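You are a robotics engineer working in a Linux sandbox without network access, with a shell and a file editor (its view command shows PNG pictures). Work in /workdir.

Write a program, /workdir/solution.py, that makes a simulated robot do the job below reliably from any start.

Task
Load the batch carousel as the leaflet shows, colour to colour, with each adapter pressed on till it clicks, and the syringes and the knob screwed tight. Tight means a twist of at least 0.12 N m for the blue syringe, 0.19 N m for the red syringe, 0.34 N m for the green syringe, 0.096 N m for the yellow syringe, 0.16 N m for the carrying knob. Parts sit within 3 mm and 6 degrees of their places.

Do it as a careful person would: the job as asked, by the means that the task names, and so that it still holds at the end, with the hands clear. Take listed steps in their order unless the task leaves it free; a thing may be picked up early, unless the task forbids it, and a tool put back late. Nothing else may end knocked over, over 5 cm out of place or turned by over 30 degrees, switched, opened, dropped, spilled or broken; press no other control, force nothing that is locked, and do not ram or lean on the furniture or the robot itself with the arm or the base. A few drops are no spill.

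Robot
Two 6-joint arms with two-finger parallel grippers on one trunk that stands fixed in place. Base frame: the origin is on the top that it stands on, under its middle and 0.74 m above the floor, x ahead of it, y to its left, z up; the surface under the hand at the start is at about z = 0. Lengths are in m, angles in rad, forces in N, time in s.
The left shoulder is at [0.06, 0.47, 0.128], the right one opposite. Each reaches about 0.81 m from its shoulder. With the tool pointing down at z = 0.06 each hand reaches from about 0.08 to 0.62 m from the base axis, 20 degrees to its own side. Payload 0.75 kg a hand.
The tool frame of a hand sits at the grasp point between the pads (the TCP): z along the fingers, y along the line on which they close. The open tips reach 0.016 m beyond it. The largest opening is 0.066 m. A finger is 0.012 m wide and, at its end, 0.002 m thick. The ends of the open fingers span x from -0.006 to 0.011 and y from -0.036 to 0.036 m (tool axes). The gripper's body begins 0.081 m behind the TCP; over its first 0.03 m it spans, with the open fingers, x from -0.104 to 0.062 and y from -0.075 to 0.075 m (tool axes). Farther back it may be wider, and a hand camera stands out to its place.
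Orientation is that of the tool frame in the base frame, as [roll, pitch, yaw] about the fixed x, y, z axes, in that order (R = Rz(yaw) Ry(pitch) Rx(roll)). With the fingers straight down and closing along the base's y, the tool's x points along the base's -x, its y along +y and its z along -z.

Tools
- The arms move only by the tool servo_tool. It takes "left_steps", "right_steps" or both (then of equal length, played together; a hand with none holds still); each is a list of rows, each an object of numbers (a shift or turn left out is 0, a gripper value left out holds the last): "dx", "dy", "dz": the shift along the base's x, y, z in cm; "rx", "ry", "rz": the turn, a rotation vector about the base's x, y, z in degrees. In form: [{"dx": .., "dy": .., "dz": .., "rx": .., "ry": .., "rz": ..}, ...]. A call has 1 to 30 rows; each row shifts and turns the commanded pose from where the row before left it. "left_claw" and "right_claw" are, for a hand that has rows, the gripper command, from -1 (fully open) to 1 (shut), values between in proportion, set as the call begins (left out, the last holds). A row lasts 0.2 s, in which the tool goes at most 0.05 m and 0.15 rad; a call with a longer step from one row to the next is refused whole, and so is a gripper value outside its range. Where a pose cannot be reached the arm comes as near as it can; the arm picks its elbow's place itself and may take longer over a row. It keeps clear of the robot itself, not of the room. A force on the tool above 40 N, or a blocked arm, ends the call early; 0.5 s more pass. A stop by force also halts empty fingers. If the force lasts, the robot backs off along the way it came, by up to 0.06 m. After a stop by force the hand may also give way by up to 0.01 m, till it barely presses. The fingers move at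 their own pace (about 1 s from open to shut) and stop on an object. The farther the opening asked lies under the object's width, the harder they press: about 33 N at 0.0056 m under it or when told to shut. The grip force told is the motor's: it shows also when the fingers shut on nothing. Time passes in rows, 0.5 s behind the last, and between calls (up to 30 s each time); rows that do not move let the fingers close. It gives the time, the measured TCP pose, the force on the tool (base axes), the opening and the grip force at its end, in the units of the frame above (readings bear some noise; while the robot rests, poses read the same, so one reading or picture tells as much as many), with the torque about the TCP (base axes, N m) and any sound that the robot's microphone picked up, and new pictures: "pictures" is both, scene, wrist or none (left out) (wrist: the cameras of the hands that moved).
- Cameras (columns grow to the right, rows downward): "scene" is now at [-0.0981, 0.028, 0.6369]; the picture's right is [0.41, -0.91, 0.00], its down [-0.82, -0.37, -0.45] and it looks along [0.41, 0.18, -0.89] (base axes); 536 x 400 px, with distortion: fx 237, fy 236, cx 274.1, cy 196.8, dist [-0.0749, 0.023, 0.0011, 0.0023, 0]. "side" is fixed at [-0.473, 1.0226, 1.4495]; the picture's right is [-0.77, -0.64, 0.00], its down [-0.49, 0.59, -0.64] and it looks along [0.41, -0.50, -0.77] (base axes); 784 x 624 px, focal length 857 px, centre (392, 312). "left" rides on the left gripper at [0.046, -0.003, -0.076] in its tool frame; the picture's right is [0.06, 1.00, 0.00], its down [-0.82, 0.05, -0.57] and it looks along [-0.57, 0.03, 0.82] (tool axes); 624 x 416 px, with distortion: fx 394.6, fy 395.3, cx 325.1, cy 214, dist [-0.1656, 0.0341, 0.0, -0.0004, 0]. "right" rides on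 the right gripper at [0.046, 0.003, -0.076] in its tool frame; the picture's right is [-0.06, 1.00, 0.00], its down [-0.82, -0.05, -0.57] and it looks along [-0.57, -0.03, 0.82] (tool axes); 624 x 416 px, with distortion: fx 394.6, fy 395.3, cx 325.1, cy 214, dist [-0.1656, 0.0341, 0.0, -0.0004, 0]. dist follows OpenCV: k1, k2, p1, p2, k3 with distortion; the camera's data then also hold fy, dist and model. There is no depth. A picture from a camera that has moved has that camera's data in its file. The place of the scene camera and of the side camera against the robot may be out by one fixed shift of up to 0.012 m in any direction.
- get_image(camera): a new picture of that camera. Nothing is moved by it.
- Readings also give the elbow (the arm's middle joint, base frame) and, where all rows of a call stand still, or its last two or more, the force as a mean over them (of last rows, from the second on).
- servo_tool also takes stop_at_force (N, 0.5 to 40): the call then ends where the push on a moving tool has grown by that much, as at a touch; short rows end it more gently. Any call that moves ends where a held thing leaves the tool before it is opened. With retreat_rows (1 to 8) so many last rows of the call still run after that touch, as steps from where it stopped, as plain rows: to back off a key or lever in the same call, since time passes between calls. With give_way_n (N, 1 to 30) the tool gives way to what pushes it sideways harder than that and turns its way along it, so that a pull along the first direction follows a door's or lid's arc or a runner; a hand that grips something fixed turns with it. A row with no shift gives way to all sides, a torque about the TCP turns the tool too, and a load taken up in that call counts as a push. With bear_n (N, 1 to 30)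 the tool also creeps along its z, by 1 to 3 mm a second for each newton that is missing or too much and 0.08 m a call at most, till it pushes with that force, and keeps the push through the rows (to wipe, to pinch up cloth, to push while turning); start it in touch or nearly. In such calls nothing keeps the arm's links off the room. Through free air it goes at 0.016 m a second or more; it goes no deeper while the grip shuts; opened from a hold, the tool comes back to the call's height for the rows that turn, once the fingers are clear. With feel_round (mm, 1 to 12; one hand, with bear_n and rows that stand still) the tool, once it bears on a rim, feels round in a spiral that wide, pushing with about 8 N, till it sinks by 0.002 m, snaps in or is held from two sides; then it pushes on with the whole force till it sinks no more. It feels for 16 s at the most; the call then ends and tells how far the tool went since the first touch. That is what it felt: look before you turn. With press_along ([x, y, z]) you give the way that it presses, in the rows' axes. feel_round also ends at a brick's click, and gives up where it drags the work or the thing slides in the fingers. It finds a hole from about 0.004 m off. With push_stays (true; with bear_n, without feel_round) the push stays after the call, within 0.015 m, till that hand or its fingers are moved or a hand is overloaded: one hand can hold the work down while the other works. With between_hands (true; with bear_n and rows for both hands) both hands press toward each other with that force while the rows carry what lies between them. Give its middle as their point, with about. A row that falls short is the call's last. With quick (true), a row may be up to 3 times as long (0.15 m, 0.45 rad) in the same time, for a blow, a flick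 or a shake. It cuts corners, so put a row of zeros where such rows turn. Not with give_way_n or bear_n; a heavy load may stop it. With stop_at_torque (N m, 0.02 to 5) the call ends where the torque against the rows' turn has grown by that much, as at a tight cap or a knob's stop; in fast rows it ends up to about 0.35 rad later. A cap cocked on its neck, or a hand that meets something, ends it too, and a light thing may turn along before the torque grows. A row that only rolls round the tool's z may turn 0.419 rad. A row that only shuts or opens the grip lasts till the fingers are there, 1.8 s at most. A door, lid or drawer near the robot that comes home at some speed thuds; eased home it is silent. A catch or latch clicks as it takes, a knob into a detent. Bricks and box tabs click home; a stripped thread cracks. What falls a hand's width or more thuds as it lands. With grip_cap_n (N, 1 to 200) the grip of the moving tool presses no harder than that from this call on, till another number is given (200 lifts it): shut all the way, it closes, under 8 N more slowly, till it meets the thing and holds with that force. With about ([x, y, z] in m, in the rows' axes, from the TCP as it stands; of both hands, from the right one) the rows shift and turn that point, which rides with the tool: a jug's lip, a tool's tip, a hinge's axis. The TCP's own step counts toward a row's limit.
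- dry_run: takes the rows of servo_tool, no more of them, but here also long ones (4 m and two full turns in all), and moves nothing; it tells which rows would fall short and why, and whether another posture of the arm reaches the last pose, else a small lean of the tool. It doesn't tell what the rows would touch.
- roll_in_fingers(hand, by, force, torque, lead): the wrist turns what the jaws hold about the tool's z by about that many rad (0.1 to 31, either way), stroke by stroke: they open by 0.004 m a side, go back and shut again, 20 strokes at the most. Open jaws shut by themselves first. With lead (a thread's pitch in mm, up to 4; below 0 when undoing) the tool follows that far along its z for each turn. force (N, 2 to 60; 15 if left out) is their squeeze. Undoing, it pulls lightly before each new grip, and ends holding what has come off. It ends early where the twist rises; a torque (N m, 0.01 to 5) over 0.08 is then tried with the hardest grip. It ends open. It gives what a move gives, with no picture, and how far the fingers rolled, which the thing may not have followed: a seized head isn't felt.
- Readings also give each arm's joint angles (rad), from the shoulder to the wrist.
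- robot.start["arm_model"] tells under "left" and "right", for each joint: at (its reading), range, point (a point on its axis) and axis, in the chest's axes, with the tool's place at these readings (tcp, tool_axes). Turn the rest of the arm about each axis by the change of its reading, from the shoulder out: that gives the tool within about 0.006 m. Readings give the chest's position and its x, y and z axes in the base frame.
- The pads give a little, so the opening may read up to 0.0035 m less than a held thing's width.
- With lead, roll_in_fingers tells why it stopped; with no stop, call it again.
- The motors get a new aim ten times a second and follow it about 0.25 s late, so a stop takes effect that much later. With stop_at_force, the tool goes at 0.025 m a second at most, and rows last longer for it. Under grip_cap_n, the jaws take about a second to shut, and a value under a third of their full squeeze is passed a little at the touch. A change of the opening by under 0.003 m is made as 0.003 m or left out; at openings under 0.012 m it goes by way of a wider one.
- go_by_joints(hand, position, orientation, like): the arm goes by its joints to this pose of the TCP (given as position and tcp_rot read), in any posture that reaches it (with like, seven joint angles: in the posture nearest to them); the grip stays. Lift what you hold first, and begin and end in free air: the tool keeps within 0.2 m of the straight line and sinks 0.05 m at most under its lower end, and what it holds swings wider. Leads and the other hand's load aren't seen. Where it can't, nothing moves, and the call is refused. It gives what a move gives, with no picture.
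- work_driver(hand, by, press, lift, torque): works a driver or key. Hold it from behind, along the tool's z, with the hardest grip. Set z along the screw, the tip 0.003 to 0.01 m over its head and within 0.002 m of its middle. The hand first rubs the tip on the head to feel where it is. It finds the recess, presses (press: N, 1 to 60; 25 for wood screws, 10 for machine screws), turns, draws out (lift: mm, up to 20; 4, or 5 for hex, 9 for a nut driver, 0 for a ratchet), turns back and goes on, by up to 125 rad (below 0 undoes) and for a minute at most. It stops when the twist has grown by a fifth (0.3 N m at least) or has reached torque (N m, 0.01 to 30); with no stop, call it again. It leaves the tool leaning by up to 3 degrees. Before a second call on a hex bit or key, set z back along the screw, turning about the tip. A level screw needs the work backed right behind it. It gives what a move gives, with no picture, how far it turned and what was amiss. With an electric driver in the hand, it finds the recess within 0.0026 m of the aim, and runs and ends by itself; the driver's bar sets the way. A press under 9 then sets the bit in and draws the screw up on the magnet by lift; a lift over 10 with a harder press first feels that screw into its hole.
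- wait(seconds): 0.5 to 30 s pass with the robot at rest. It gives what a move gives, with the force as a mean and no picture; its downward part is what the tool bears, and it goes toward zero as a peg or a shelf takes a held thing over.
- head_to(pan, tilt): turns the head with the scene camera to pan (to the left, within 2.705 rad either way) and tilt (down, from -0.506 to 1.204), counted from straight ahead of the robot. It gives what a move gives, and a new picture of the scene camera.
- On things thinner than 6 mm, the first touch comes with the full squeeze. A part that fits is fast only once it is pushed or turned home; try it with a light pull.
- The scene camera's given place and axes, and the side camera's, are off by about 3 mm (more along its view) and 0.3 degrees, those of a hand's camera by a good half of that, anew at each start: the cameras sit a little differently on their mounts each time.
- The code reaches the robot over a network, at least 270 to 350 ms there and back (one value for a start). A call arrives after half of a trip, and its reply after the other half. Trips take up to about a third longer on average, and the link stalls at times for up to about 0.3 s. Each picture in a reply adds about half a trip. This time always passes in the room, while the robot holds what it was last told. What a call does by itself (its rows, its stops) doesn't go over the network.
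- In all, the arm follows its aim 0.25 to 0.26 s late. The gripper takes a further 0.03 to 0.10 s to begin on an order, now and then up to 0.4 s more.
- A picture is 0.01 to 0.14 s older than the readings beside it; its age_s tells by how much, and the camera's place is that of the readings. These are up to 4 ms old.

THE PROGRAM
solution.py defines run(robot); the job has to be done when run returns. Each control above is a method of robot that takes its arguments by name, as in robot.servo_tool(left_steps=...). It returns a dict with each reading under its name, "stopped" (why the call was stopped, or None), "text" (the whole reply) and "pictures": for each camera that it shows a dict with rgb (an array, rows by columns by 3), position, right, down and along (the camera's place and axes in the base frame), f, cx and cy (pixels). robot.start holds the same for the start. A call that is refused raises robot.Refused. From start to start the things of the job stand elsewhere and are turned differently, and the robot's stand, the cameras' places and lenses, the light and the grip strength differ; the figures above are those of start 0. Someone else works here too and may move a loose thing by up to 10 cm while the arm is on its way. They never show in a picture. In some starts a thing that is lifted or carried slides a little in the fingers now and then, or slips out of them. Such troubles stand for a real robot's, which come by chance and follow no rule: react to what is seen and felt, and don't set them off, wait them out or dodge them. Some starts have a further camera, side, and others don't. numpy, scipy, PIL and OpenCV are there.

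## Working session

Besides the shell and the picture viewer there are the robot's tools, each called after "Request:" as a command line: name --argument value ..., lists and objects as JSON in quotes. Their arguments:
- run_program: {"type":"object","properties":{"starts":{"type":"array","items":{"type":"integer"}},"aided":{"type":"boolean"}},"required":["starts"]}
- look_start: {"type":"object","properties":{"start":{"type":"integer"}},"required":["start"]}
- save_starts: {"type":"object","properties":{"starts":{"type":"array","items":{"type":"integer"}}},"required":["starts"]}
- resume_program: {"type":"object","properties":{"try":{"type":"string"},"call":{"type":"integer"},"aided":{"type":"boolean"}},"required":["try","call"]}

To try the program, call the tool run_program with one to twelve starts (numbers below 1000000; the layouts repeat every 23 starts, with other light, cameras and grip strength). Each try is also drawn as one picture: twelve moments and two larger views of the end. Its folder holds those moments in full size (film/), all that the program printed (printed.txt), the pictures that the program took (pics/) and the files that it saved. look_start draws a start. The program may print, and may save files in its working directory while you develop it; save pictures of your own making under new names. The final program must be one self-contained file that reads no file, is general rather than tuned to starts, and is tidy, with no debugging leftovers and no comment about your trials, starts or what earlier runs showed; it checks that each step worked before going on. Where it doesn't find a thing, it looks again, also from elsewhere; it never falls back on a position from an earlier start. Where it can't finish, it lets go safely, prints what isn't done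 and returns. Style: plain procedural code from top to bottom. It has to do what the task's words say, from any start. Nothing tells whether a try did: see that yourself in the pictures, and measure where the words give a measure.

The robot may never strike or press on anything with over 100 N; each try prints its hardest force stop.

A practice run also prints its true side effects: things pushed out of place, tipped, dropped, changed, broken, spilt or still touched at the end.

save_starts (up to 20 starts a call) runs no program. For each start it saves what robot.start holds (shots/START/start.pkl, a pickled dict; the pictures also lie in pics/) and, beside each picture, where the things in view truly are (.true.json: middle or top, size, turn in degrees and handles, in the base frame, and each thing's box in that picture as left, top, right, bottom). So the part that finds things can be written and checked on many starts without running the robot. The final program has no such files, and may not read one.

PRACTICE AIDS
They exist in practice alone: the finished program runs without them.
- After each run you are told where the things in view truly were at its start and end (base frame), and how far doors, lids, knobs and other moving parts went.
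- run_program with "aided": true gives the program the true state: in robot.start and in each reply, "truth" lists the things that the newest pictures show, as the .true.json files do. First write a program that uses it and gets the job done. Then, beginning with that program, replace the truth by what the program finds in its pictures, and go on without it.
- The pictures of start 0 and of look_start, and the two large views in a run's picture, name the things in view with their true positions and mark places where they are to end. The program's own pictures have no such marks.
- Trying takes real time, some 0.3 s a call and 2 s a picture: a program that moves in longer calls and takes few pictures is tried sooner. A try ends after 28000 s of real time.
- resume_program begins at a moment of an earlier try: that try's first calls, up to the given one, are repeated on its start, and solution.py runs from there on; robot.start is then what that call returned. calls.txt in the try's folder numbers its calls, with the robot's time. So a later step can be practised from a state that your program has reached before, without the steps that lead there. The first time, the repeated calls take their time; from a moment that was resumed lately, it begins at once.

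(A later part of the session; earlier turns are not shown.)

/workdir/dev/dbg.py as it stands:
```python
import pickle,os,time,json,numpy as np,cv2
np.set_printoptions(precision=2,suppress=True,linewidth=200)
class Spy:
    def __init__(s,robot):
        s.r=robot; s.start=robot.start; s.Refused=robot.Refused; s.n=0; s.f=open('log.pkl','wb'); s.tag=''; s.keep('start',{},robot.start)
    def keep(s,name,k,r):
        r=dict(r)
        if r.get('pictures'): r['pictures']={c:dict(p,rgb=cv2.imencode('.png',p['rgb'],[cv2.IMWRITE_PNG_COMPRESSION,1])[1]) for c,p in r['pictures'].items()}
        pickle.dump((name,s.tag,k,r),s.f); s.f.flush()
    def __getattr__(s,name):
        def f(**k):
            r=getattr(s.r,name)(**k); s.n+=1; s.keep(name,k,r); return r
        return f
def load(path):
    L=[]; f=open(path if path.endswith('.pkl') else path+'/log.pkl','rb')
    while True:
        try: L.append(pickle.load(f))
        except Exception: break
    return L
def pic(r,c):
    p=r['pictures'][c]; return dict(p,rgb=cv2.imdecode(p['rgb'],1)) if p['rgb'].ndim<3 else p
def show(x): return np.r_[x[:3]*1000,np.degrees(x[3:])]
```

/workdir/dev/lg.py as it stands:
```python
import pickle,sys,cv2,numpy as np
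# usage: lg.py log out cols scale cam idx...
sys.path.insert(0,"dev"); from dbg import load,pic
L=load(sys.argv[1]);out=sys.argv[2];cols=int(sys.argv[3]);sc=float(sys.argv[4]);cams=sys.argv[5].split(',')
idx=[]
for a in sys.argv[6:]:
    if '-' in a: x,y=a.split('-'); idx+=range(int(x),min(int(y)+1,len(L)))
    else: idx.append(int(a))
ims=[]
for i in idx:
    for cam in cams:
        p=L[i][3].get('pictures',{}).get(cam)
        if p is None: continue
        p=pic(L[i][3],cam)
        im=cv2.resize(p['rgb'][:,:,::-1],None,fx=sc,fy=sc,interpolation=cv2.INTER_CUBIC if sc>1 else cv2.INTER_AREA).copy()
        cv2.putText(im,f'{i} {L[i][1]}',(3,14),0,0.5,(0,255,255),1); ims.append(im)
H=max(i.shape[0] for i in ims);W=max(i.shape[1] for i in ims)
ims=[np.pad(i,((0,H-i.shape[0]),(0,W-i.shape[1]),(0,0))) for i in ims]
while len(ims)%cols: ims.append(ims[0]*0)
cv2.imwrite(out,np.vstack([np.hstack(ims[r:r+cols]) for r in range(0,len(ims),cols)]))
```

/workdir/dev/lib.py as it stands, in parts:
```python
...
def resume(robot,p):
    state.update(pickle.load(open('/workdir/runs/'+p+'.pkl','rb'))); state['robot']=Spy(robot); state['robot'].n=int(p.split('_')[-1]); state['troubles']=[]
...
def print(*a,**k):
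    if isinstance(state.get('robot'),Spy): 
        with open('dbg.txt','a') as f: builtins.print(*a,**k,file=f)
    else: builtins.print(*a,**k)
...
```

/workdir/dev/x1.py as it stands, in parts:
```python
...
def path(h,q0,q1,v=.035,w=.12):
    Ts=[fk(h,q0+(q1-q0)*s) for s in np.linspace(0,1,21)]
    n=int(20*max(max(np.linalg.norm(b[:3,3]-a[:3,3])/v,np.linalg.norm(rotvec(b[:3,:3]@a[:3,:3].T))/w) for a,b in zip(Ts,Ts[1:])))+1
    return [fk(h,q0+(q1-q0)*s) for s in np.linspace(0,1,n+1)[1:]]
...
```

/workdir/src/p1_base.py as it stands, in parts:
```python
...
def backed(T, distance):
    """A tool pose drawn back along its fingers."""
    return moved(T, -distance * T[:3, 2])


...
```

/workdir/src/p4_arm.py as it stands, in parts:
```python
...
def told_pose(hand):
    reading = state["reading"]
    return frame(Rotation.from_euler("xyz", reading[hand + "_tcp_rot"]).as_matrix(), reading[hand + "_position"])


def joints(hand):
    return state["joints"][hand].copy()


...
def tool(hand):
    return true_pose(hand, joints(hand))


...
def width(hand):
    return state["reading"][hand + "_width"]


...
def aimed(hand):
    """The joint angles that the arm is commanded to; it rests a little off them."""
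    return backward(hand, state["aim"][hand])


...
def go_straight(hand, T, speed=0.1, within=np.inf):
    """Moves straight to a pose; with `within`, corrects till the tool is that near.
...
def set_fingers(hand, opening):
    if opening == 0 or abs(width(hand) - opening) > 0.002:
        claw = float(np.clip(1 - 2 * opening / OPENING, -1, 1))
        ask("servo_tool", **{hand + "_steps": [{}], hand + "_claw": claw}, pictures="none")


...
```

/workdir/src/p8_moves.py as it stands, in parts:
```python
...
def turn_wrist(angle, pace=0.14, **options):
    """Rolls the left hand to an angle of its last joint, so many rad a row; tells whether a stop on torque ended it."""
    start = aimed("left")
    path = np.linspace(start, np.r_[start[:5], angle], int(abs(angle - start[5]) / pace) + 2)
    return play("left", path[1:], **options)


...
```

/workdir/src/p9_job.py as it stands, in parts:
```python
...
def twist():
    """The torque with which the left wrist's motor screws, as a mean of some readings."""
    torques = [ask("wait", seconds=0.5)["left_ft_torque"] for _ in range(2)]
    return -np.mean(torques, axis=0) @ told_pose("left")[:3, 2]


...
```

```bash
cd /workdir; python3 dev/lg.py runs/029_start14/log.pkl v/m2.png 1 1.2 right 92; python3 dev/lg.py runs/025_start14/log.pkl v/m1.png 1 1.2 right 929; python3 -c "
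import cv2,numpy as np; cv2.imwrite('v/m.png',np.hstack([cv2.imread('v/m1.png'),cv2.imread('v/m2.png')]))"; cd dev; python3 - <<'E'
from lib import *
L=load('/workdir/runs/025_start14')
for i in (923,929,944): print([(t['name'],t['yaw']) for t in L[i][3]['truth'] if t['name'] in('yellow vial','yellow vial adapter')])
L=load('/workdir/runs/029_start14')
for i in range(1,92,9): r=L[i][3]; print(r['right_joint angles'],r['right_width'],r['right_position'],r['right_ft_torque'],r['right_contact_force'])
E
```

```text
[('yellow vial', -9.0), ('yellow vial adapter', 85.0)]
[('yellow vial', -9.0), ('yellow vial adapter', 84.0)]
[('yellow vial', -9.0), ('yellow vial adapter', 84.0)]
[0.937, 0.148, 0.0, 1.745, 0.805, 1.107, -0.545] 0.0261 [0.2132, -0.0447, 0.1751] [-0.27, 0.09, 0.23] [3.3, 4.2, 1.9]
[0.935, 0.148, 0.0, 1.747, 0.805, 1.103, -0.552] 0.0261 [0.2137, -0.0451, 0.1745] [-0.34, -0.13, 0.02] [1.2, 2.8, 1.1]
[0.935, 0.148, 0.0, 1.749, 0.805, 1.101, -0.55] 0.0259 [0.2135, -0.045, 0.1743] [-0.28, -0.2, -0.07] [0.4, 0.8, 0.3]
[0.937, 0.148, 0.0, 1.749, 0.805, 1.101, -0.55] 0.0257 [0.2133, -0.0449, 0.1742] [-0.25, -0.24, -0.09] [0.2, 1.9, -0.6]
[0.937, 0.148, 0.0, 1.749, 0.805, 1.101, -0.548] 0.0254 [0.2132, -0.0446, 0.1742] [-0.23, -0.25, -0.09] [0.1, 1.9, 0.4]
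[0.937, 0.148, 0.0, 1.749, 0.805, 1.101, -0.55] 0.025 [0.2131, -0.0445, 0.1742] [-0.26, -0.25, -0.12] [0.3, 1.8, 0.0]
[0.937, 0.148, 0.0, 1.749, 0.805, 1.101, -0.553] 0.0247 [0.2131, -0.0447, 0.1739] [-0.24, -0.25, -0.1] [-0.4, 1.7, 0.5]
[0.939, 0.148, 0.0, 1.749, 0.805, 1.101, -0.553] 0.0246 [0.2127, -0.0444, 0.1738] [-0.23, -0.3, -0.11] [-1.3, 0.7, -0.3]
[0.939, 0.148, 0.0, 1.749, 0.805, 1.101, -0.555] 0.0244 [0.2128, -0.0445, 0.1737] [-0.18, -0.25, -0.1] [-0.2, 0.6, 0.2]
[0.939, 0.148, 0.0, 1.749, 0.805, 1.101, -0.555] 0.0243 [0.2126, -0.0444, 0.1737] [-0.29, -0.36, -0.1] [-0.2, 1.5, -0.5]
[0.939, 0.148, 0.0, 1.749, 0.805, 1.1, -0.553] 0.0243 [0.2124, -0.0442, 0.1737] [-0.3, -0.29, -0.08] [-0.4, 1.4, 1.2]
```

View /workdir/v/m.png

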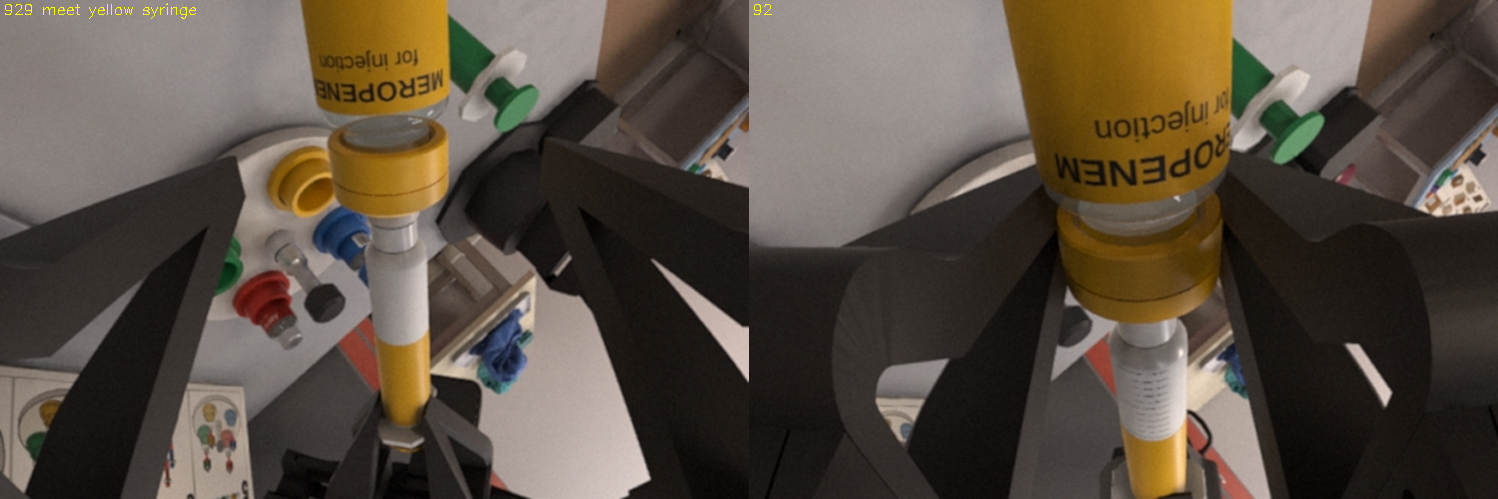

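```bash
cd /workdir; cat > solution.py <<'E'
import sys; sys.path.insert(0,'/workdir/dev')
from lib import *
P=builtins.print
def run(robot):
    resume(robot,'025_start14/state_856'); ask('wait',seconds=.5)
    for h in SHOULDER: state['aim'][h]=told_pose(h)
    T0=tool('right'); A0=tool('left')
    for d in (.011,.007,.003,-.004,.009):
        set_fingers('right',.045); go_straight('right',backed(T0,d),.05,.001); set_fingers('right',0); w=width('right')
        q0=joints('left')[5]; out=[]; axis=tool('left')[:3,2]
        for k in range(14):
            turn_wrist(aimed('left')[5]+.025,.015); t=twist(); out.append((round(np.degrees(joints('left')[5]-q0)),round(t,2),round(np.dot(state['reading']['right_ft_torque'],axis),2)))
        P(d,w,width('right'),' '.join(f'{a}:{b}/{c}' for a,b,c in out))
        ask('get_image',camera='right')
E
```

```text
(no output)
```

Request:
resume_program --try "025_start14" --call 933

```text
start 14: the program ran to its end; ended at 2534 s after 248 calls; force stops 0; side effects: tc adapter yellow is still touched; tc syringe yellow is still touched; picture: runs/030_start14/film.png
truly, at the start (base frame, m): batch carousel middle [0.29, 0.19, 0.024], turned -90.0 degrees; blue vial cup middle [0.236, 0.372, 0.012], turned -4.0 degrees; blue vial middle [0.371, 0.478, 0.029], turned -131.0 degrees; red vial cup middle [0.151, 0.309, 0.012], turned -94.0 degrees; red vial middle [0.44, 0.395, 0.029], turned -117.0 degrees; green vial cup middle [0.338, 0.392, 0.012], turned -98.0 degrees; green vial middle [0.002, 0.321, 0.029], turned 17.0 degrees; yellow vial cup middle [0.227, 0.488, 0.012], turned -116.0 degrees; yellow vial middle [0.472, 0.466, 0.029], turned 80.0 degrees; blue vial adapter middle [0.429,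 0.284, 0.015], turned 125.0 degrees; blue syringe middle [0.372, -0.115, 0.016], turned -102.0 degrees; red vial adapter middle [0.538, -0.171, 0.015], turned 70.0 degrees; red syringe middle [0.124, -0.151, 0.009], turned 171.0 degrees; green vial adapter middle [0.094, 0.167, 0.015], turned 84.0 degrees; green syringe middle [0.118, 0.062, 0.009], turned -116.0 degrees; yellow vial adapter middle [0.284, -0.005, 0.015], turned 50.0 degrees
truly, at the end (base frame, m): batch carousel middle [0.29, 0.19, 0.024], turned -95.0 degrees; blue vial cup middle [0.249, 0.24, 0.03], turned -30.0 degrees; blue vial middle [0.249, 0.239, 0.052], turned 177.0 degrees; red vial cup middle [0.341, 0.231, 0.03], turned 173.0 degrees; red vial middle [0.342, 0.23, 0.052], turned 42.0 degrees; green vial cup middle [0.332, 0.138, 0.03], turned 42.0 degrees; green vial middle [0.152, -0.002, 0.029], turned 29.0 degrees; yellow vial cup middle [0.239, 0.147, 0.03], turned -115.0 degrees; yellow vial middle [0.199, -0.061, 0.171], turned -52.0 degrees; blue vial adapter middle [0.249, 0.24, 0.086], turned 174.0 degrees; blue syringe middle [0.372, -0.115, 0.016], turned -102.0 degrees; red vial adapter middle [0.538, -0.171, 0.015], turned 70.0 degrees; red syringe middle [0.124, -0.151, 0.009], turned 171.0 degrees; green vial adapter middle [0.152, -0.002, 0.063], turned 66.0 degrees; green syringe middle [0.156, 0.002, 0.12], turned -148.0 degrees; yellow vial adapter middle [0.216, -0.034, 0.182], turned -30.0 degrees
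0.011 0.0278 0.027 0:0.14/0.11 1:0.29/0.19 2:0.37/0.3 3:0.31/0.27 5:0.36/0.29 9:-0.04/0.1 9:0.1/0.14 10:0.13/0.21 11:0.2/0.15 12:0.27/0.17 13:0.33/0.21 15:0.32/0.25 16:0.41/0.24 17:0.39/0.22
0.007 0.0274 0.0278 0:0.15/0.18 1:0.38/0.28 2:0.46/0.38 3:0.54/0.39 4:0.49/0.35 5:0.6/0.45 6:0.74/0.48 8:0.53/0.44 10:0.57/0.41 12:0.5/0.41 13:0.56/0.41 15:0.48/0.41 16:0.44/0.36 18:0.49/0.41
0.003 0.027 0.0257 0:0.24/0.24 2:0.22/0.23 3:0.29/0.21 4:0.39/0.22 5:0.42/0.28 7:0.43/0.27 8:0.42/0.31 9:0.41/0.35 12:0.19/0.28 13:0.3/0.23 15:0.19/0.28 15:0.44/0.35 16:0.49/0.42 17:0.53/0.41
-0.004 0.0246 0.0244 0:0.27/0.3 1:0.41/0.34 1:0.6/0.44 3:0.56/0.43 4:0.5/0.46 5:0.61/0.45 7:0.52/0.47 9:0.46/0.39 11:0.43/0.41 13:0.43/0.33 14:0.37/0.29 15:0.43/0.37 16:0.54/0.36 18:0.4/0.37
0.009 0.027 0.0268 0:0.19/0.11 1:0.38/0.2 1:0.49/0.28 2:0.57/0.31 4:0.56/0.39 5:0.54/0.38 7:0.53/0.39 8:0.56/0.42 10:0.52/0.43 11:0.47/0.43 14:0.35/0.36 16:0.22/0.24 17:0.19/0.26 18:0.32/0.25
```

```bash
cd /workdir; wc -l src/*; cat src/p1_base.py src/p2_models.py src/p3_vision.py
```

```text
  118 src/p1_base.py
   91 src/p2_models.py
  219 src/p3_vision.py
  203 src/p4_arm.py
  153 src/p5_find.py
  165 src/p6_plan.py
  191 src/p7_survey.py
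  258 src/p8_moves.py
  331 src/p9_job.py
 1729 total
from functools import cache
from itertools import product

import cv2
import numpy as np
from scipy.optimize import least_squares
from scipy.spatial import cKDTree
from scipy.spatial.distance import cdist
from scipy.spatial.transform import Rotation

# ---------------------------------------------------------------- poses

UP = np.array([0.0, 0.0, 1.0])


def frame(R=None, p=(0, 0, 0)):
    T = np.eye(4)
    if R is not None:
        T[:3, :3] = R
    T[:3, 3] = p
    return T


def rot(w):
    return cv2.Rodrigues(np.array(w, float))[0]


def rotvec(R):
    return Rotation.from_matrix(R).as_rotvec()


def rot_y(a):
    c, s = np.cos(a), np.sin(a)
    return np.array([[c, 0, s], [0, 1, 0], [-s, 0, c]])


def rot_z(a):
    c, s = np.cos(a), np.sin(a)
    return np.array([[c, -s, 0], [s, c, 0], [0, 0, 1]])


def inv(T):
    return frame(T[:3, :3].T, -T[:3, :3].T @ T[:3, 3])


def apply(T, points):
    return np.asarray(points, float) @ T[:3, :3].T + T[:3, 3]


def length(v):
    return np.linalg.norm(v, axis=-1)


def unit(v):
    v = np.asarray(v, float)
    return v / np.maximum(length(v), 1e-12)[..., None]


def small(x):
    """The pose of a shift and a rotation vector."""
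    return frame(rot(x[3:6]), x[:3])


def six(T):
    return np.r_[T[:3, 3], rotvec(T[:3, :3])]


def moved(T, shift):
    return frame(T[:3, :3], T[:3, 3] + shift)


def raised(T, height):
    return moved(T, UP * height)


def swing(a, b):
    """The least rotation that takes direction a to direction b."""
    axis = np.cross(a, b)
    if length(axis) < 1e-9 and np.dot(a, b) < 0:
        return rot(np.pi * unit(np.cross(a, [0.6, 0.48, 0.64])))
    return rot(unit(axis) * np.arctan2(length(axis), np.dot(a, b)))


def backed(T, distance):
    """A tool pose drawn back along its fingers."""
    return moved(T, -distance * T[:3, 2])


def spun(T, angle):
    return T @ frame(rot_z(angle))


def lean_of(T):
    """The angle between a pose's z and the way up."""
    return np.arccos(np.clip(T[2, 2], -1, 1))


def angles(step):
    return np.radians(np.arange(-180, 180, step))


def heading(v):
    return np.arctan2(v[1], v[0])


def level(angle):
    return np.array([np.cos(angle), np.sin(angle), 0.0])


def wrap(angle):
    return (angle + np.pi) % (2 * np.pi) - np.pi


def pointing(yaw, pitch=0.0):
    """Tool axes with the fingers down, then swung out toward the heading yaw by pitch."""
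    return rot_z(yaw) @ rot_y(-pitch) @ np.diag([-1.0, 1.0, -1.0])


# ---------------------------------------------------------------- shapes of the parts

RED, GREEN, BLUE, YELLOW, TABLE, WHITE, METAL, GLASS, RUBBER, BLACK = range(10)
COLOURS = {"yellow": YELLOW, "green": GREEN, "red": RED, "blue": BLUE}
PAINT = np.array([[200, 45, 40], [35, 140, 75], [40, 95, 180], [225, 170, 35], [150] * 3,
                  [220] * 3, [160] * 3, [120] * 3, [100] * 3, [40] * 3], float)
TINT = PAINT - PAINT.mean(1, keepdims=True)
RING_ANGLE = {"green": 45, "red": 135, "blue": 225, "yellow": 315}
RING_CIRCLE, PLATE_RADIUS, PLATE_TOP = 0.0663, 0.1, 0.018

# The height of each part's foot when it is in place, and how far it goes into or over what takes it.
SEAT = {"knob": 0.034, "cup": 0.018, "vial": 0.023, "adapter": 0.0705, "syringe": 0.0919, "stack": 0.0919}
ENTRY = {"knob": 0.014, "cup": 0.0075, "vial": 0.019, "adapter": 0.0095, "syringe": 0.0076, "stack": 0.019}

# Where the middle of each part's paint lies along its axis, and how the part may rest: the lean of its axis
# in degrees and the height of that middle. The likeliest rest comes first.
MIDDLE = {"knob": 0.056, "cup": 0.013, "vial": 0.02, "adapter": 0.008, "syringe": 0.064, "stack": 0.064, "socket": 0.025}
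RESTS = {"knob": [(84, 0.0147), (0, 0.056), (180, 0.0106)], "cup": [(0, 0.013), (90, 0.021), (180, 0.011)],
         "vial": [(0, 0.02), (90, 0.015)], "adapter": [(0, 0.008), (90, 0.0143), (125, 0.0148)],
         "syringe": [(90, 0.0095), (0, 0.072)], "stack": [(92, 0.011), (0, 0.133)], "socket": [(0, 0.025)]}


def solid(*corners):
    """A body of revolution: corners of its profile as (radius, height) in mm, each with the material that follows."""
    a = np.array(corners, float)
    profile = a[:, :2] / 1000
    passed = np.r_[0, np.cumsum(length(np.diff(profile, axis=0)))]
    marks = np.linspace(0, passed[-1], int(passed[-1] / 0.004) + 2)
    skin = [r * level(angle) + z * UP
            for r, z in zip(np.interp(marks, passed, profile[:, 0]), np.interp(marks, passed, profile[:, 1]))
            for angle in np.linspace(0, 2 * np.pi, int(2 * np.pi * r / 0.004) + 1, endpoint=False)]
    return {"profile": profile, "material": a[:-1, 2].astype(int), "skin": np.array(skin)}


@cache
def shape_of(kind, c=BLACK):
    if kind == "cup":
        return solid((0, 0, c), (19.5, 0, c), (21, 1.5, c), (21, 24, c), (17.5, 24, c), (15.9, 22.4, c),
                     (15.9, 5, c), (0, 5, c))
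    if kind == "vial":
        return solid((0, 0, GLASS), (15, 0, GLASS), (15.25, 5.8, c), (15.25, 37.6, GLASS), (15, 39, GLASS),
                     (8, 46, GLASS), (8, 49.5, GLASS), (10, 49.5, GLASS), (10, 56, GLASS), (9, 57, METAL),
                     (4.3, 57, RUBBER), (0, 57, RUBBER))
    if kind == "adapter":
        return solid((0, 0, c), (14.5, 0, c), (14.5, 13.5, c), (7, 15.6, WHITE), (7, 21.4, WHITE),
                     (3.2, 21.4, WHITE), (3.2, 29, WHITE), (0, 29, WHITE))
    if kind == "syringe":
        return solid((0, 0, WHITE), (6.05, 0, WHITE), (6.05, 7.5, WHITE), (8.5, 10.8, WHITE), (8.5, 39.8, c),
                     (8.5, 82.4, WHITE), (10.5, 82.4, WHITE), (10.5, 85.4, WHITE), (4.5, 85.4, c), (4.5, 95.7, c),
                     (9.2, 95.7, c), (9.2, 98, c), (0, 98, c))
    if kind == "socket":
        return solid((13, 6, RUBBER), (13, 31.5, TABLE), (9.5, 31.5, BLACK), (9.5, 8, BLACK), (0, 8, BLACK))
    return solid((0, 0, BLACK), (4.2, 0, METAL), (10.3, 0, METAL), (10.3, 15.5, METAL), (7.2, 19.7, METAL),
                 (7.2, 45.7, BLACK), (10.7, 45.7, BLACK), (14.7, 50, BLACK), (14.7, 64.1, BLACK),
                 (12.2, 66.6, BLACK), (0, 66.6, BLACK))


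def placed(T, bodies):
    return [(body, T @ pose) for body, pose in bodies]


@cache
def bodies_of(kind, colour):
    """A part as a list of (solid, pose); a stack is a syringe with its adapter and vial on it."""
    kinds = ("syringe", "adapter", "vial") if kind == "stack" else (kind,)
    return [(shape_of(k, COLOURS.get(colour, BLACK)), raised(frame(), SEAT[k] - SEAT[kind] if k != kind else 0))
            for k in kinds]


def points_on(bodies):
    return np.vstack([apply(T, body["skin"]) for body, T in bodies])


@cache
def skin_of(kind):
    """Points on a part's surface, with the wings of a syringe's flange."""
    points = points_on(bodies_of(kind, None))
    wings = [0.015 * level(a) + 0.084 * UP for a in angles(20) if abs(np.sin(a)) > 0.6]
    return np.vstack([points, wings]) if kind in ("syringe", "stack") else points


def ring_place(colour):
    return RING_CIRCLE * level(np.radians(RING_ANGLE[colour])) + UP * PLATE_TOP


CAROUSEL = [(solid((0, 2, METAL), (100, 2, METAL), (100, 17.4, WHITE), (99.4, 18, WHITE), (0, 18, WHITE)), frame()),
            (solid((12, 18, METAL), (12, 34, METAL), (4, 34, METAL), (4, 47, METAL), (3, 48, METAL), (0, 48, METAL)), frame())]
CAROUSEL += [(solid((27.8, 0, c), (27.8, 7.5, c), (22.9, 7.5, c), (21.9, 6.5, c), (21.9, 0, c)),
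              frame(None, ring_place(colour))) for colour, c in COLOURS.items()]


# ---------------------------------------------------------------- pictures and outline fitting

def make_view(picture):
    """A white-balanced picture with its lens data."""
    rgb = picture["rgb"].astype(np.float32)
    some = rgb[::3, ::3].reshape(-1, 3)
    bright = some.mean(1)
    grey = (bright > 80) & (some.max(1) < 245) & (np.ptp(some, axis=1) < 0.3 * bright)
    cast = np.median(some[grey] / bright[grey, None], axis=0) if grey.sum() > 200 else np.ones(3)
    u, _, v = np.linalg.svd(np.column_stack([picture["right"], picture["down"], picture["along"]]))
    return {"image": cv2.GaussianBlur(rgb / cast.astype(np.float32), (0, 0), 0.7),
            "free": np.full(rgb.shape[:2], 99, np.float32), "pose": frame(u @ v, picture["position"]),
            "f": np.array([picture["f"], picture.get("fy", picture["f"])]),
            "centre": np.array([picture["cx"], picture["cy"]]) - 0.5,
            "dist": np.array(picture.get("dist", np.zeros(5)), float)}


def distance_from_fingers(view, opening):
    """For each pixel of a hand's picture, how many pixels it lies from that hand's fingers."""
    covered = np.zeros(view["free"].shape, np.uint8)
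    for side in (-1, 1):
        corners = [(x * breadth, side * (opening / 2 + y), z) for x in (-1, 1)
                   for z, breadth, ys in ((0.018, 0.008, (-0.001, 0.005)), (-0.035, 0.028, (0.002, 0.034)),
                                          (-0.06, 0.028, (0.003, 0.045))) for y in ys]
        pixels = project(view, apply(inv(view["in_tool"]), corners))
        cv2.fillConvexPoly(covered, cv2.convexHull(pixels.astype(np.int32)), 1)
    dull = (view["image"].max(2) < 85) & (np.ptp(view["image"], axis=2) < 22)
    fingers = cv2.morphologyEx(covered & dull, cv2.MORPH_OPEN, np.ones((3, 3)))
    return cv2.distanceTransform(1 - fingers, cv2.DIST_L2, 3)


def project(view, points):
    """Pixels of points given in the camera's frame."""
    x = points[..., :2] / np.maximum(points[..., 2:], 1e-3)
    k1, k2, p1, p2, k3 = view["dist"]
    r2 = np.minimum((x ** 2).sum(-1, keepdims=True), 2.5)
    a, b = x[..., :1], x[..., 1:]
    skew = np.concatenate([2 * p1 * a * b + p2 * (r2 + 2 * a * a), p1 * (r2 + 2 * b * b) + 2 * p2 * a * b], -1)
    return (x * (1 + r2 * (k1 + r2 * (k2 + r2 * k3))) + skew) * view["f"] + view["centre"]


def rays(view, pixels):
    """Lines of sight of pixels in the camera's frame."""
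    pixels = np.asarray(pixels, float)
    x = (pixels - view["centre"]) / view["f"]
    one = np.ones(pixels.shape[:-1] + (1,))
    for _ in range(10):
        x = x + (pixels - project(view, np.concatenate([x, one], -1))) / view["f"]
    return np.concatenate([x, one], -1)


def sample(image, pixels):
    grid = pixels.astype(np.float32).reshape(-1, pixels.shape[-2], 2)
    values = cv2.remap(image, grid, None, cv2.INTER_LINEAR, borderMode=cv2.BORDER_REPLICATE)
    return values.reshape(pixels.shape[:-1] + image.shape[2:])


def cast_rays(sights, bodies):
    """Depth and material that lines of sight meet among (solid, pose in the camera's frame) bodies."""
    depth, material = np.full(len(sights), np.inf), np.full(len(sights), TABLE)
    for body, T in bodies:
        eye, d, profile = -T[:3, :3].T @ T[:3, 3], sights @ T[:3, :3], body["profile"]
        middle = (profile[:, 1].max() + profile[:, 1].min()) / 2
        away = eye - UP * middle
        size = (profile[:, 0] ** 2 + (profile[:, 1] - middle) ** 2).max()
        near = np.nonzero(away @ away - (d @ away) ** 2 / (d * d).sum(1) < size * 1.01)[0]
        if not len(near):
            continue
        d = d[near]
        (r0, z0), (r1, z1) = profile[:-1].T, profile[1:].T
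        flat = np.abs(z1 - z0) < 1e-7
        slope = (r1 - r0) / np.where(flat, 1, z1 - z0)
        r, dr = r0 + slope * (eye[2] - z0), slope * d[:, 2:]
        a = (d[:, :2] ** 2).sum(1, keepdims=True) - dr * dr
        b = (d[:, :2] @ eye[:2])[:, None] - r * dr
        with np.errstate(all="ignore"):
            root = np.sqrt(b * b - a * (eye[:2] @ eye[:2] - r * r))
            t = np.stack([(-b - root) / a, (-b + root) / a])
            z = eye[2] + t * d[:, 2:]
            wall = np.where((t > 0) & (z >= np.minimum(z0, z1)) & (z <= np.maximum(z0, z1)), t, np.inf).min(0)
            t = (z0 - eye[2]) / d[:, 2:]
            r = np.hypot(eye[0] + t * d[:, :1], eye[1] + t * d[:, 1:2])
            face = np.where((t > 0) & (r >= np.minimum(r0, r1)) & (r <= np.maximum(r0, r1)), t, np.inf)
        t = np.where(flat, face, wall)
        first, t = t.argmin(1), t.min(1)
        closer = t < depth[near]
        depth[near[closer]], material[near[closer]] = t[closer], body["material"][first[closer]]
    return depth, material


def outline(view, body, T, gap):
    """Points on a body's rims and side contours, gap pixels apart, with their tangents (its own frame)."""
    profile, eye, out = body["profile"], -T[:3, :3].T @ T[:3, 3], []
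    for i, (r, z) in enumerate(profile):
        density = view["f"][0] / max(length(eye - UP * z), 0.03) / gap
        if r > 0:
            a = np.linspace(0, 2 * np.pi, int(np.clip(2 * np.pi * r * density, 12, 160)), endpoint=False)
            out.append(np.column_stack([r * np.cos(a), r * np.sin(a), a * 0 + z, -np.sin(a), np.cos(a), a * 0]))
        dr, dz = profile[min(i + 1, len(profile) - 1)] - profile[i]
        if abs(dz) < 1e-6:
            continue
        cosine = (dz * r - dr * (z - eye[2])) / (dz * max(length(eye[:2]), 1e-6))
        if abs(cosine) < 1:
            count = max(1, int(np.hypot(dr, dz) * density))
            share = (np.arange(count)[:, None] + 0.5) / count
            for a in heading(eye) + np.arccos(cosine) * np.array([1, -1]):
                step = dr * level(a) + dz * UP
                out.append(np.hstack([r * level(a) + z * UP + share * step, share * 0 + unit(step)]))
    return np.vstack(out)


def edges(view, bodies, use, gap=3.0):
    """Where the first `use` bodies should show a border between two materials."""
    lines = [outline(view, body, T, gap) for body, T in bodies[:use]]
    owner = np.repeat(np.arange(len(lines)), [len(line) for line in lines])
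    own = np.vstack(lines)[:, :3]
    points = np.vstack([apply(T, line[:, :3]) for line, (_, T) in zip(lines, bodies)])
    ahead = points + 1e-4 * np.vstack([line[:, 3:] @ T[:3, :3].T for line, (_, T) in zip(lines, bodies)])
    pixels = project(view, points)
    keep = (points[:, 2] > 0.02) & (pixels > 3).all(1) & (pixels < np.array(view["free"].shape[::-1]) - 4).all(1)
    owner, own, points, ahead, pixels = owner[keep], own[keep], points[keep], ahead[keep], pixels[keep]
    normal = unit((project(view, ahead) - pixels)[:, ::-1] * [1, -1])
    sights = points / points[:, 2:]
    across = unit(np.cross(ahead / ahead[:, 2:] - sights, UP)) / view["f"][0]
    depth, material = cast_rays(np.vstack([sights + k * across for k in (-0.05, 0.05, -2.5, 2.5)]), bodies)
    depth, material = depth.reshape(4, -1), material.reshape(4, -1)
    look = np.where(material[:2].min(0) < TABLE, np.minimum(material, TABLE), material)
    keep = (depth[:2].min(0) > points[:, 2] - 0.003) & (look[0] != look[1]) & (look[:2] == look[2:]).all(0)
    keep &= (material[:2].min(0) < TABLE) | (material[:2] != GLASS).all(0)
    before, after = material[0, keep], material[1, keep]
    tinted = np.minimum(before, after) < TABLE
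    step = PAINT[after, 0] - PAINT[before, 0]
    return {"owner": owner[keep], "own": own[keep], "pixels": pixels[keep], "normal": normal[keep], "tinted": tinted,
            "contrast": np.where(tinted[:, None], unit(TINT[after] - TINT[before]), np.sign(step)[:, None] / 3),
            "signed": tinted | ((before != METAL) & (after != METAL)) | (np.maximum(before, after) >= RUBBER)}


def find_edges(view, edge, reach):
    """The picture's nearest matching border along each edge normal, with a weight."""
    s = np.arange(-reach - 1.5, reach + 1.6, 0.5)
    pixels = edge["pixels"][:, None] + s[None, :, None] * edge["normal"][:, None]
    values = (sample(view["image"], pixels) * edge["contrast"][:, None]).sum(2)
    rise, s = (values[:, 4:] - values[:, :-4]) / 2, s[2:-2]
    rise = np.where(edge["signed"][:, None], rise, np.abs(rise))
    peak = (rise[:, 1:-1] >= rise[:, :-2]) & (rise[:, 1:-1] > rise[:, 2:]) & (sample(view["free"], pixels)[:, 3:-3] > 4)
    score = np.where(peak, rise[:, 1:-1], 0) * np.exp(-0.5 * (s[1:-1] / (0.8 * reach)) ** 2)
    j, i = score.argmax(1) + 1, np.arange(len(score))
    a, b, c = rise[i, j - 1], rise[i, j], rise[i, j + 1]
    offset = s[j] + 0.5 * np.clip(0.5 * (a - c) / np.minimum(a - 2 * b + c, -1e-6), -1, 1)
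    return edge["pixels"] + offset[:, None] * edge["normal"], np.where(score.max(1) > 3, np.minimum(b / 12, 1), 0)


def fit_outline(view, scene, spread, use, reaches):
    """Fits the numbers x of scene(x), a list of bodies, to the picture; spread tells how far from 0 they may lie.

    Gives x, the share of the outline that matches, and the number of outline points in sight."""
    x = np.zeros(len(spread))
    for reach in reaches:
        edge = edges(view, scene(x), use)
        if len(edge["owner"]) < 8:
            return x, 0.0, 0
        found, weight = find_edges(view, edge, reach)

        def misses(numbers):
            poses = np.array([T for _, T in scene(numbers)[:use]])[edge["owner"]]
            points = np.einsum("nij,nj->ni", poses[:, :3, :3], edge["own"]) + poses[:, :3, 3]
            return ((project(view, points) - found) * edge["normal"]).sum(1)

        miss = misses(x)
        slopes = np.column_stack([misses(x + d) - miss for d in np.diag(spread / 1000)]) * 1000
        step = np.zeros(len(x))
        for k in range(6):
            w = weight / (1 + ((miss + slopes @ step) / max(0.6, reach / 3 * 0.8 ** k)) ** 2) ** 2
            step = -np.linalg.solve(slopes.T @ (slopes * w[:, None]) + np.eye(len(x)),
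                                    slopes.T @ (w * miss) + x / spread)
        x = x + step * spread
    in_sight = sample(view["free"], edge["pixels"]) > 4
    matches = (np.abs(miss + slopes @ step) < 1.2) & (weight > 0) & in_sight
    return x, matches.sum() / max(in_sight.sum(), 1), in_sight.sum()


def best_turn(view, bodies, use, reach):
    """The small turn of the camera's frame that lays an outline best on the picture, and the contrast along it."""
    edge = edges(view, bodies, use, gap=7)
    if len(edge["owner"]) < 8:
        return frame(), 0.0
    best = np.zeros(2)
    for step, span in ((3, reach), (1, 3)):
        steps = np.arange(-span, span + 1, step)
        shifts = np.stack(np.meshgrid(steps, steps), -1).reshape(-1, 2) + best
        pixels, half = edge["pixels"] + shifts[:, None], (step / 2 + 1) * edge["normal"]
        rise = ((sample(view["image"], pixels + half) - sample(view["image"], pixels - half)) * edge["contrast"]).sum(2)
        rise = np.clip(np.where(edge["signed"], rise, 0.3 * np.abs(rise)), -40, 40)
        contrast = (rise * (sample(view["free"], pixels) > 3)).mean(1)
        best = shifts[contrast.argmax()]
    middle = edge["pixels"].mean(0)
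    return frame(swing(rays(view, middle), rays(view, middle + best))), contrast.max()


def fit_pose(view, bodies, pose, pivot, spread, others=(), reaches=(8, 4, 2)):
    """Fits a thing's pose to a picture by shifting it along, and turning it about, the axes of the frame `pivot`.

    Gives the pose, the share of the outline that matches, and the number of outline points in sight."""
    camera, local = inv(view["pose"]), inv(pivot) @ pose
    others = placed(camera, others)
    x, quality, count = fit_outline(view, lambda x: placed(camera @ pivot @ small(x) @ local, bodies) + others,
                                    np.maximum(spread, 1e-6), len(bodies), reaches)
    return pivot @ small(x) @ local, quality, count


def carousel_in_view(view, guess):
    """The empty carousel's pose in the camera's frame, from a rough guess, and how well it fits."""
    for span in (60, 12):
        guess = best_turn(view, placed(guess, CAROUSEL), len(CAROUSEL), span)[0] @ guess
    x, quality, _ = fit_outline(view, lambda x: placed(guess @ small(x), CAROUSEL), np.array([0.01] * 3 + [0.06] * 3),
                                len(CAROUSEL), (16, 12, 8, 5, 3, 2))
    return guess @ small(x), quality
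```

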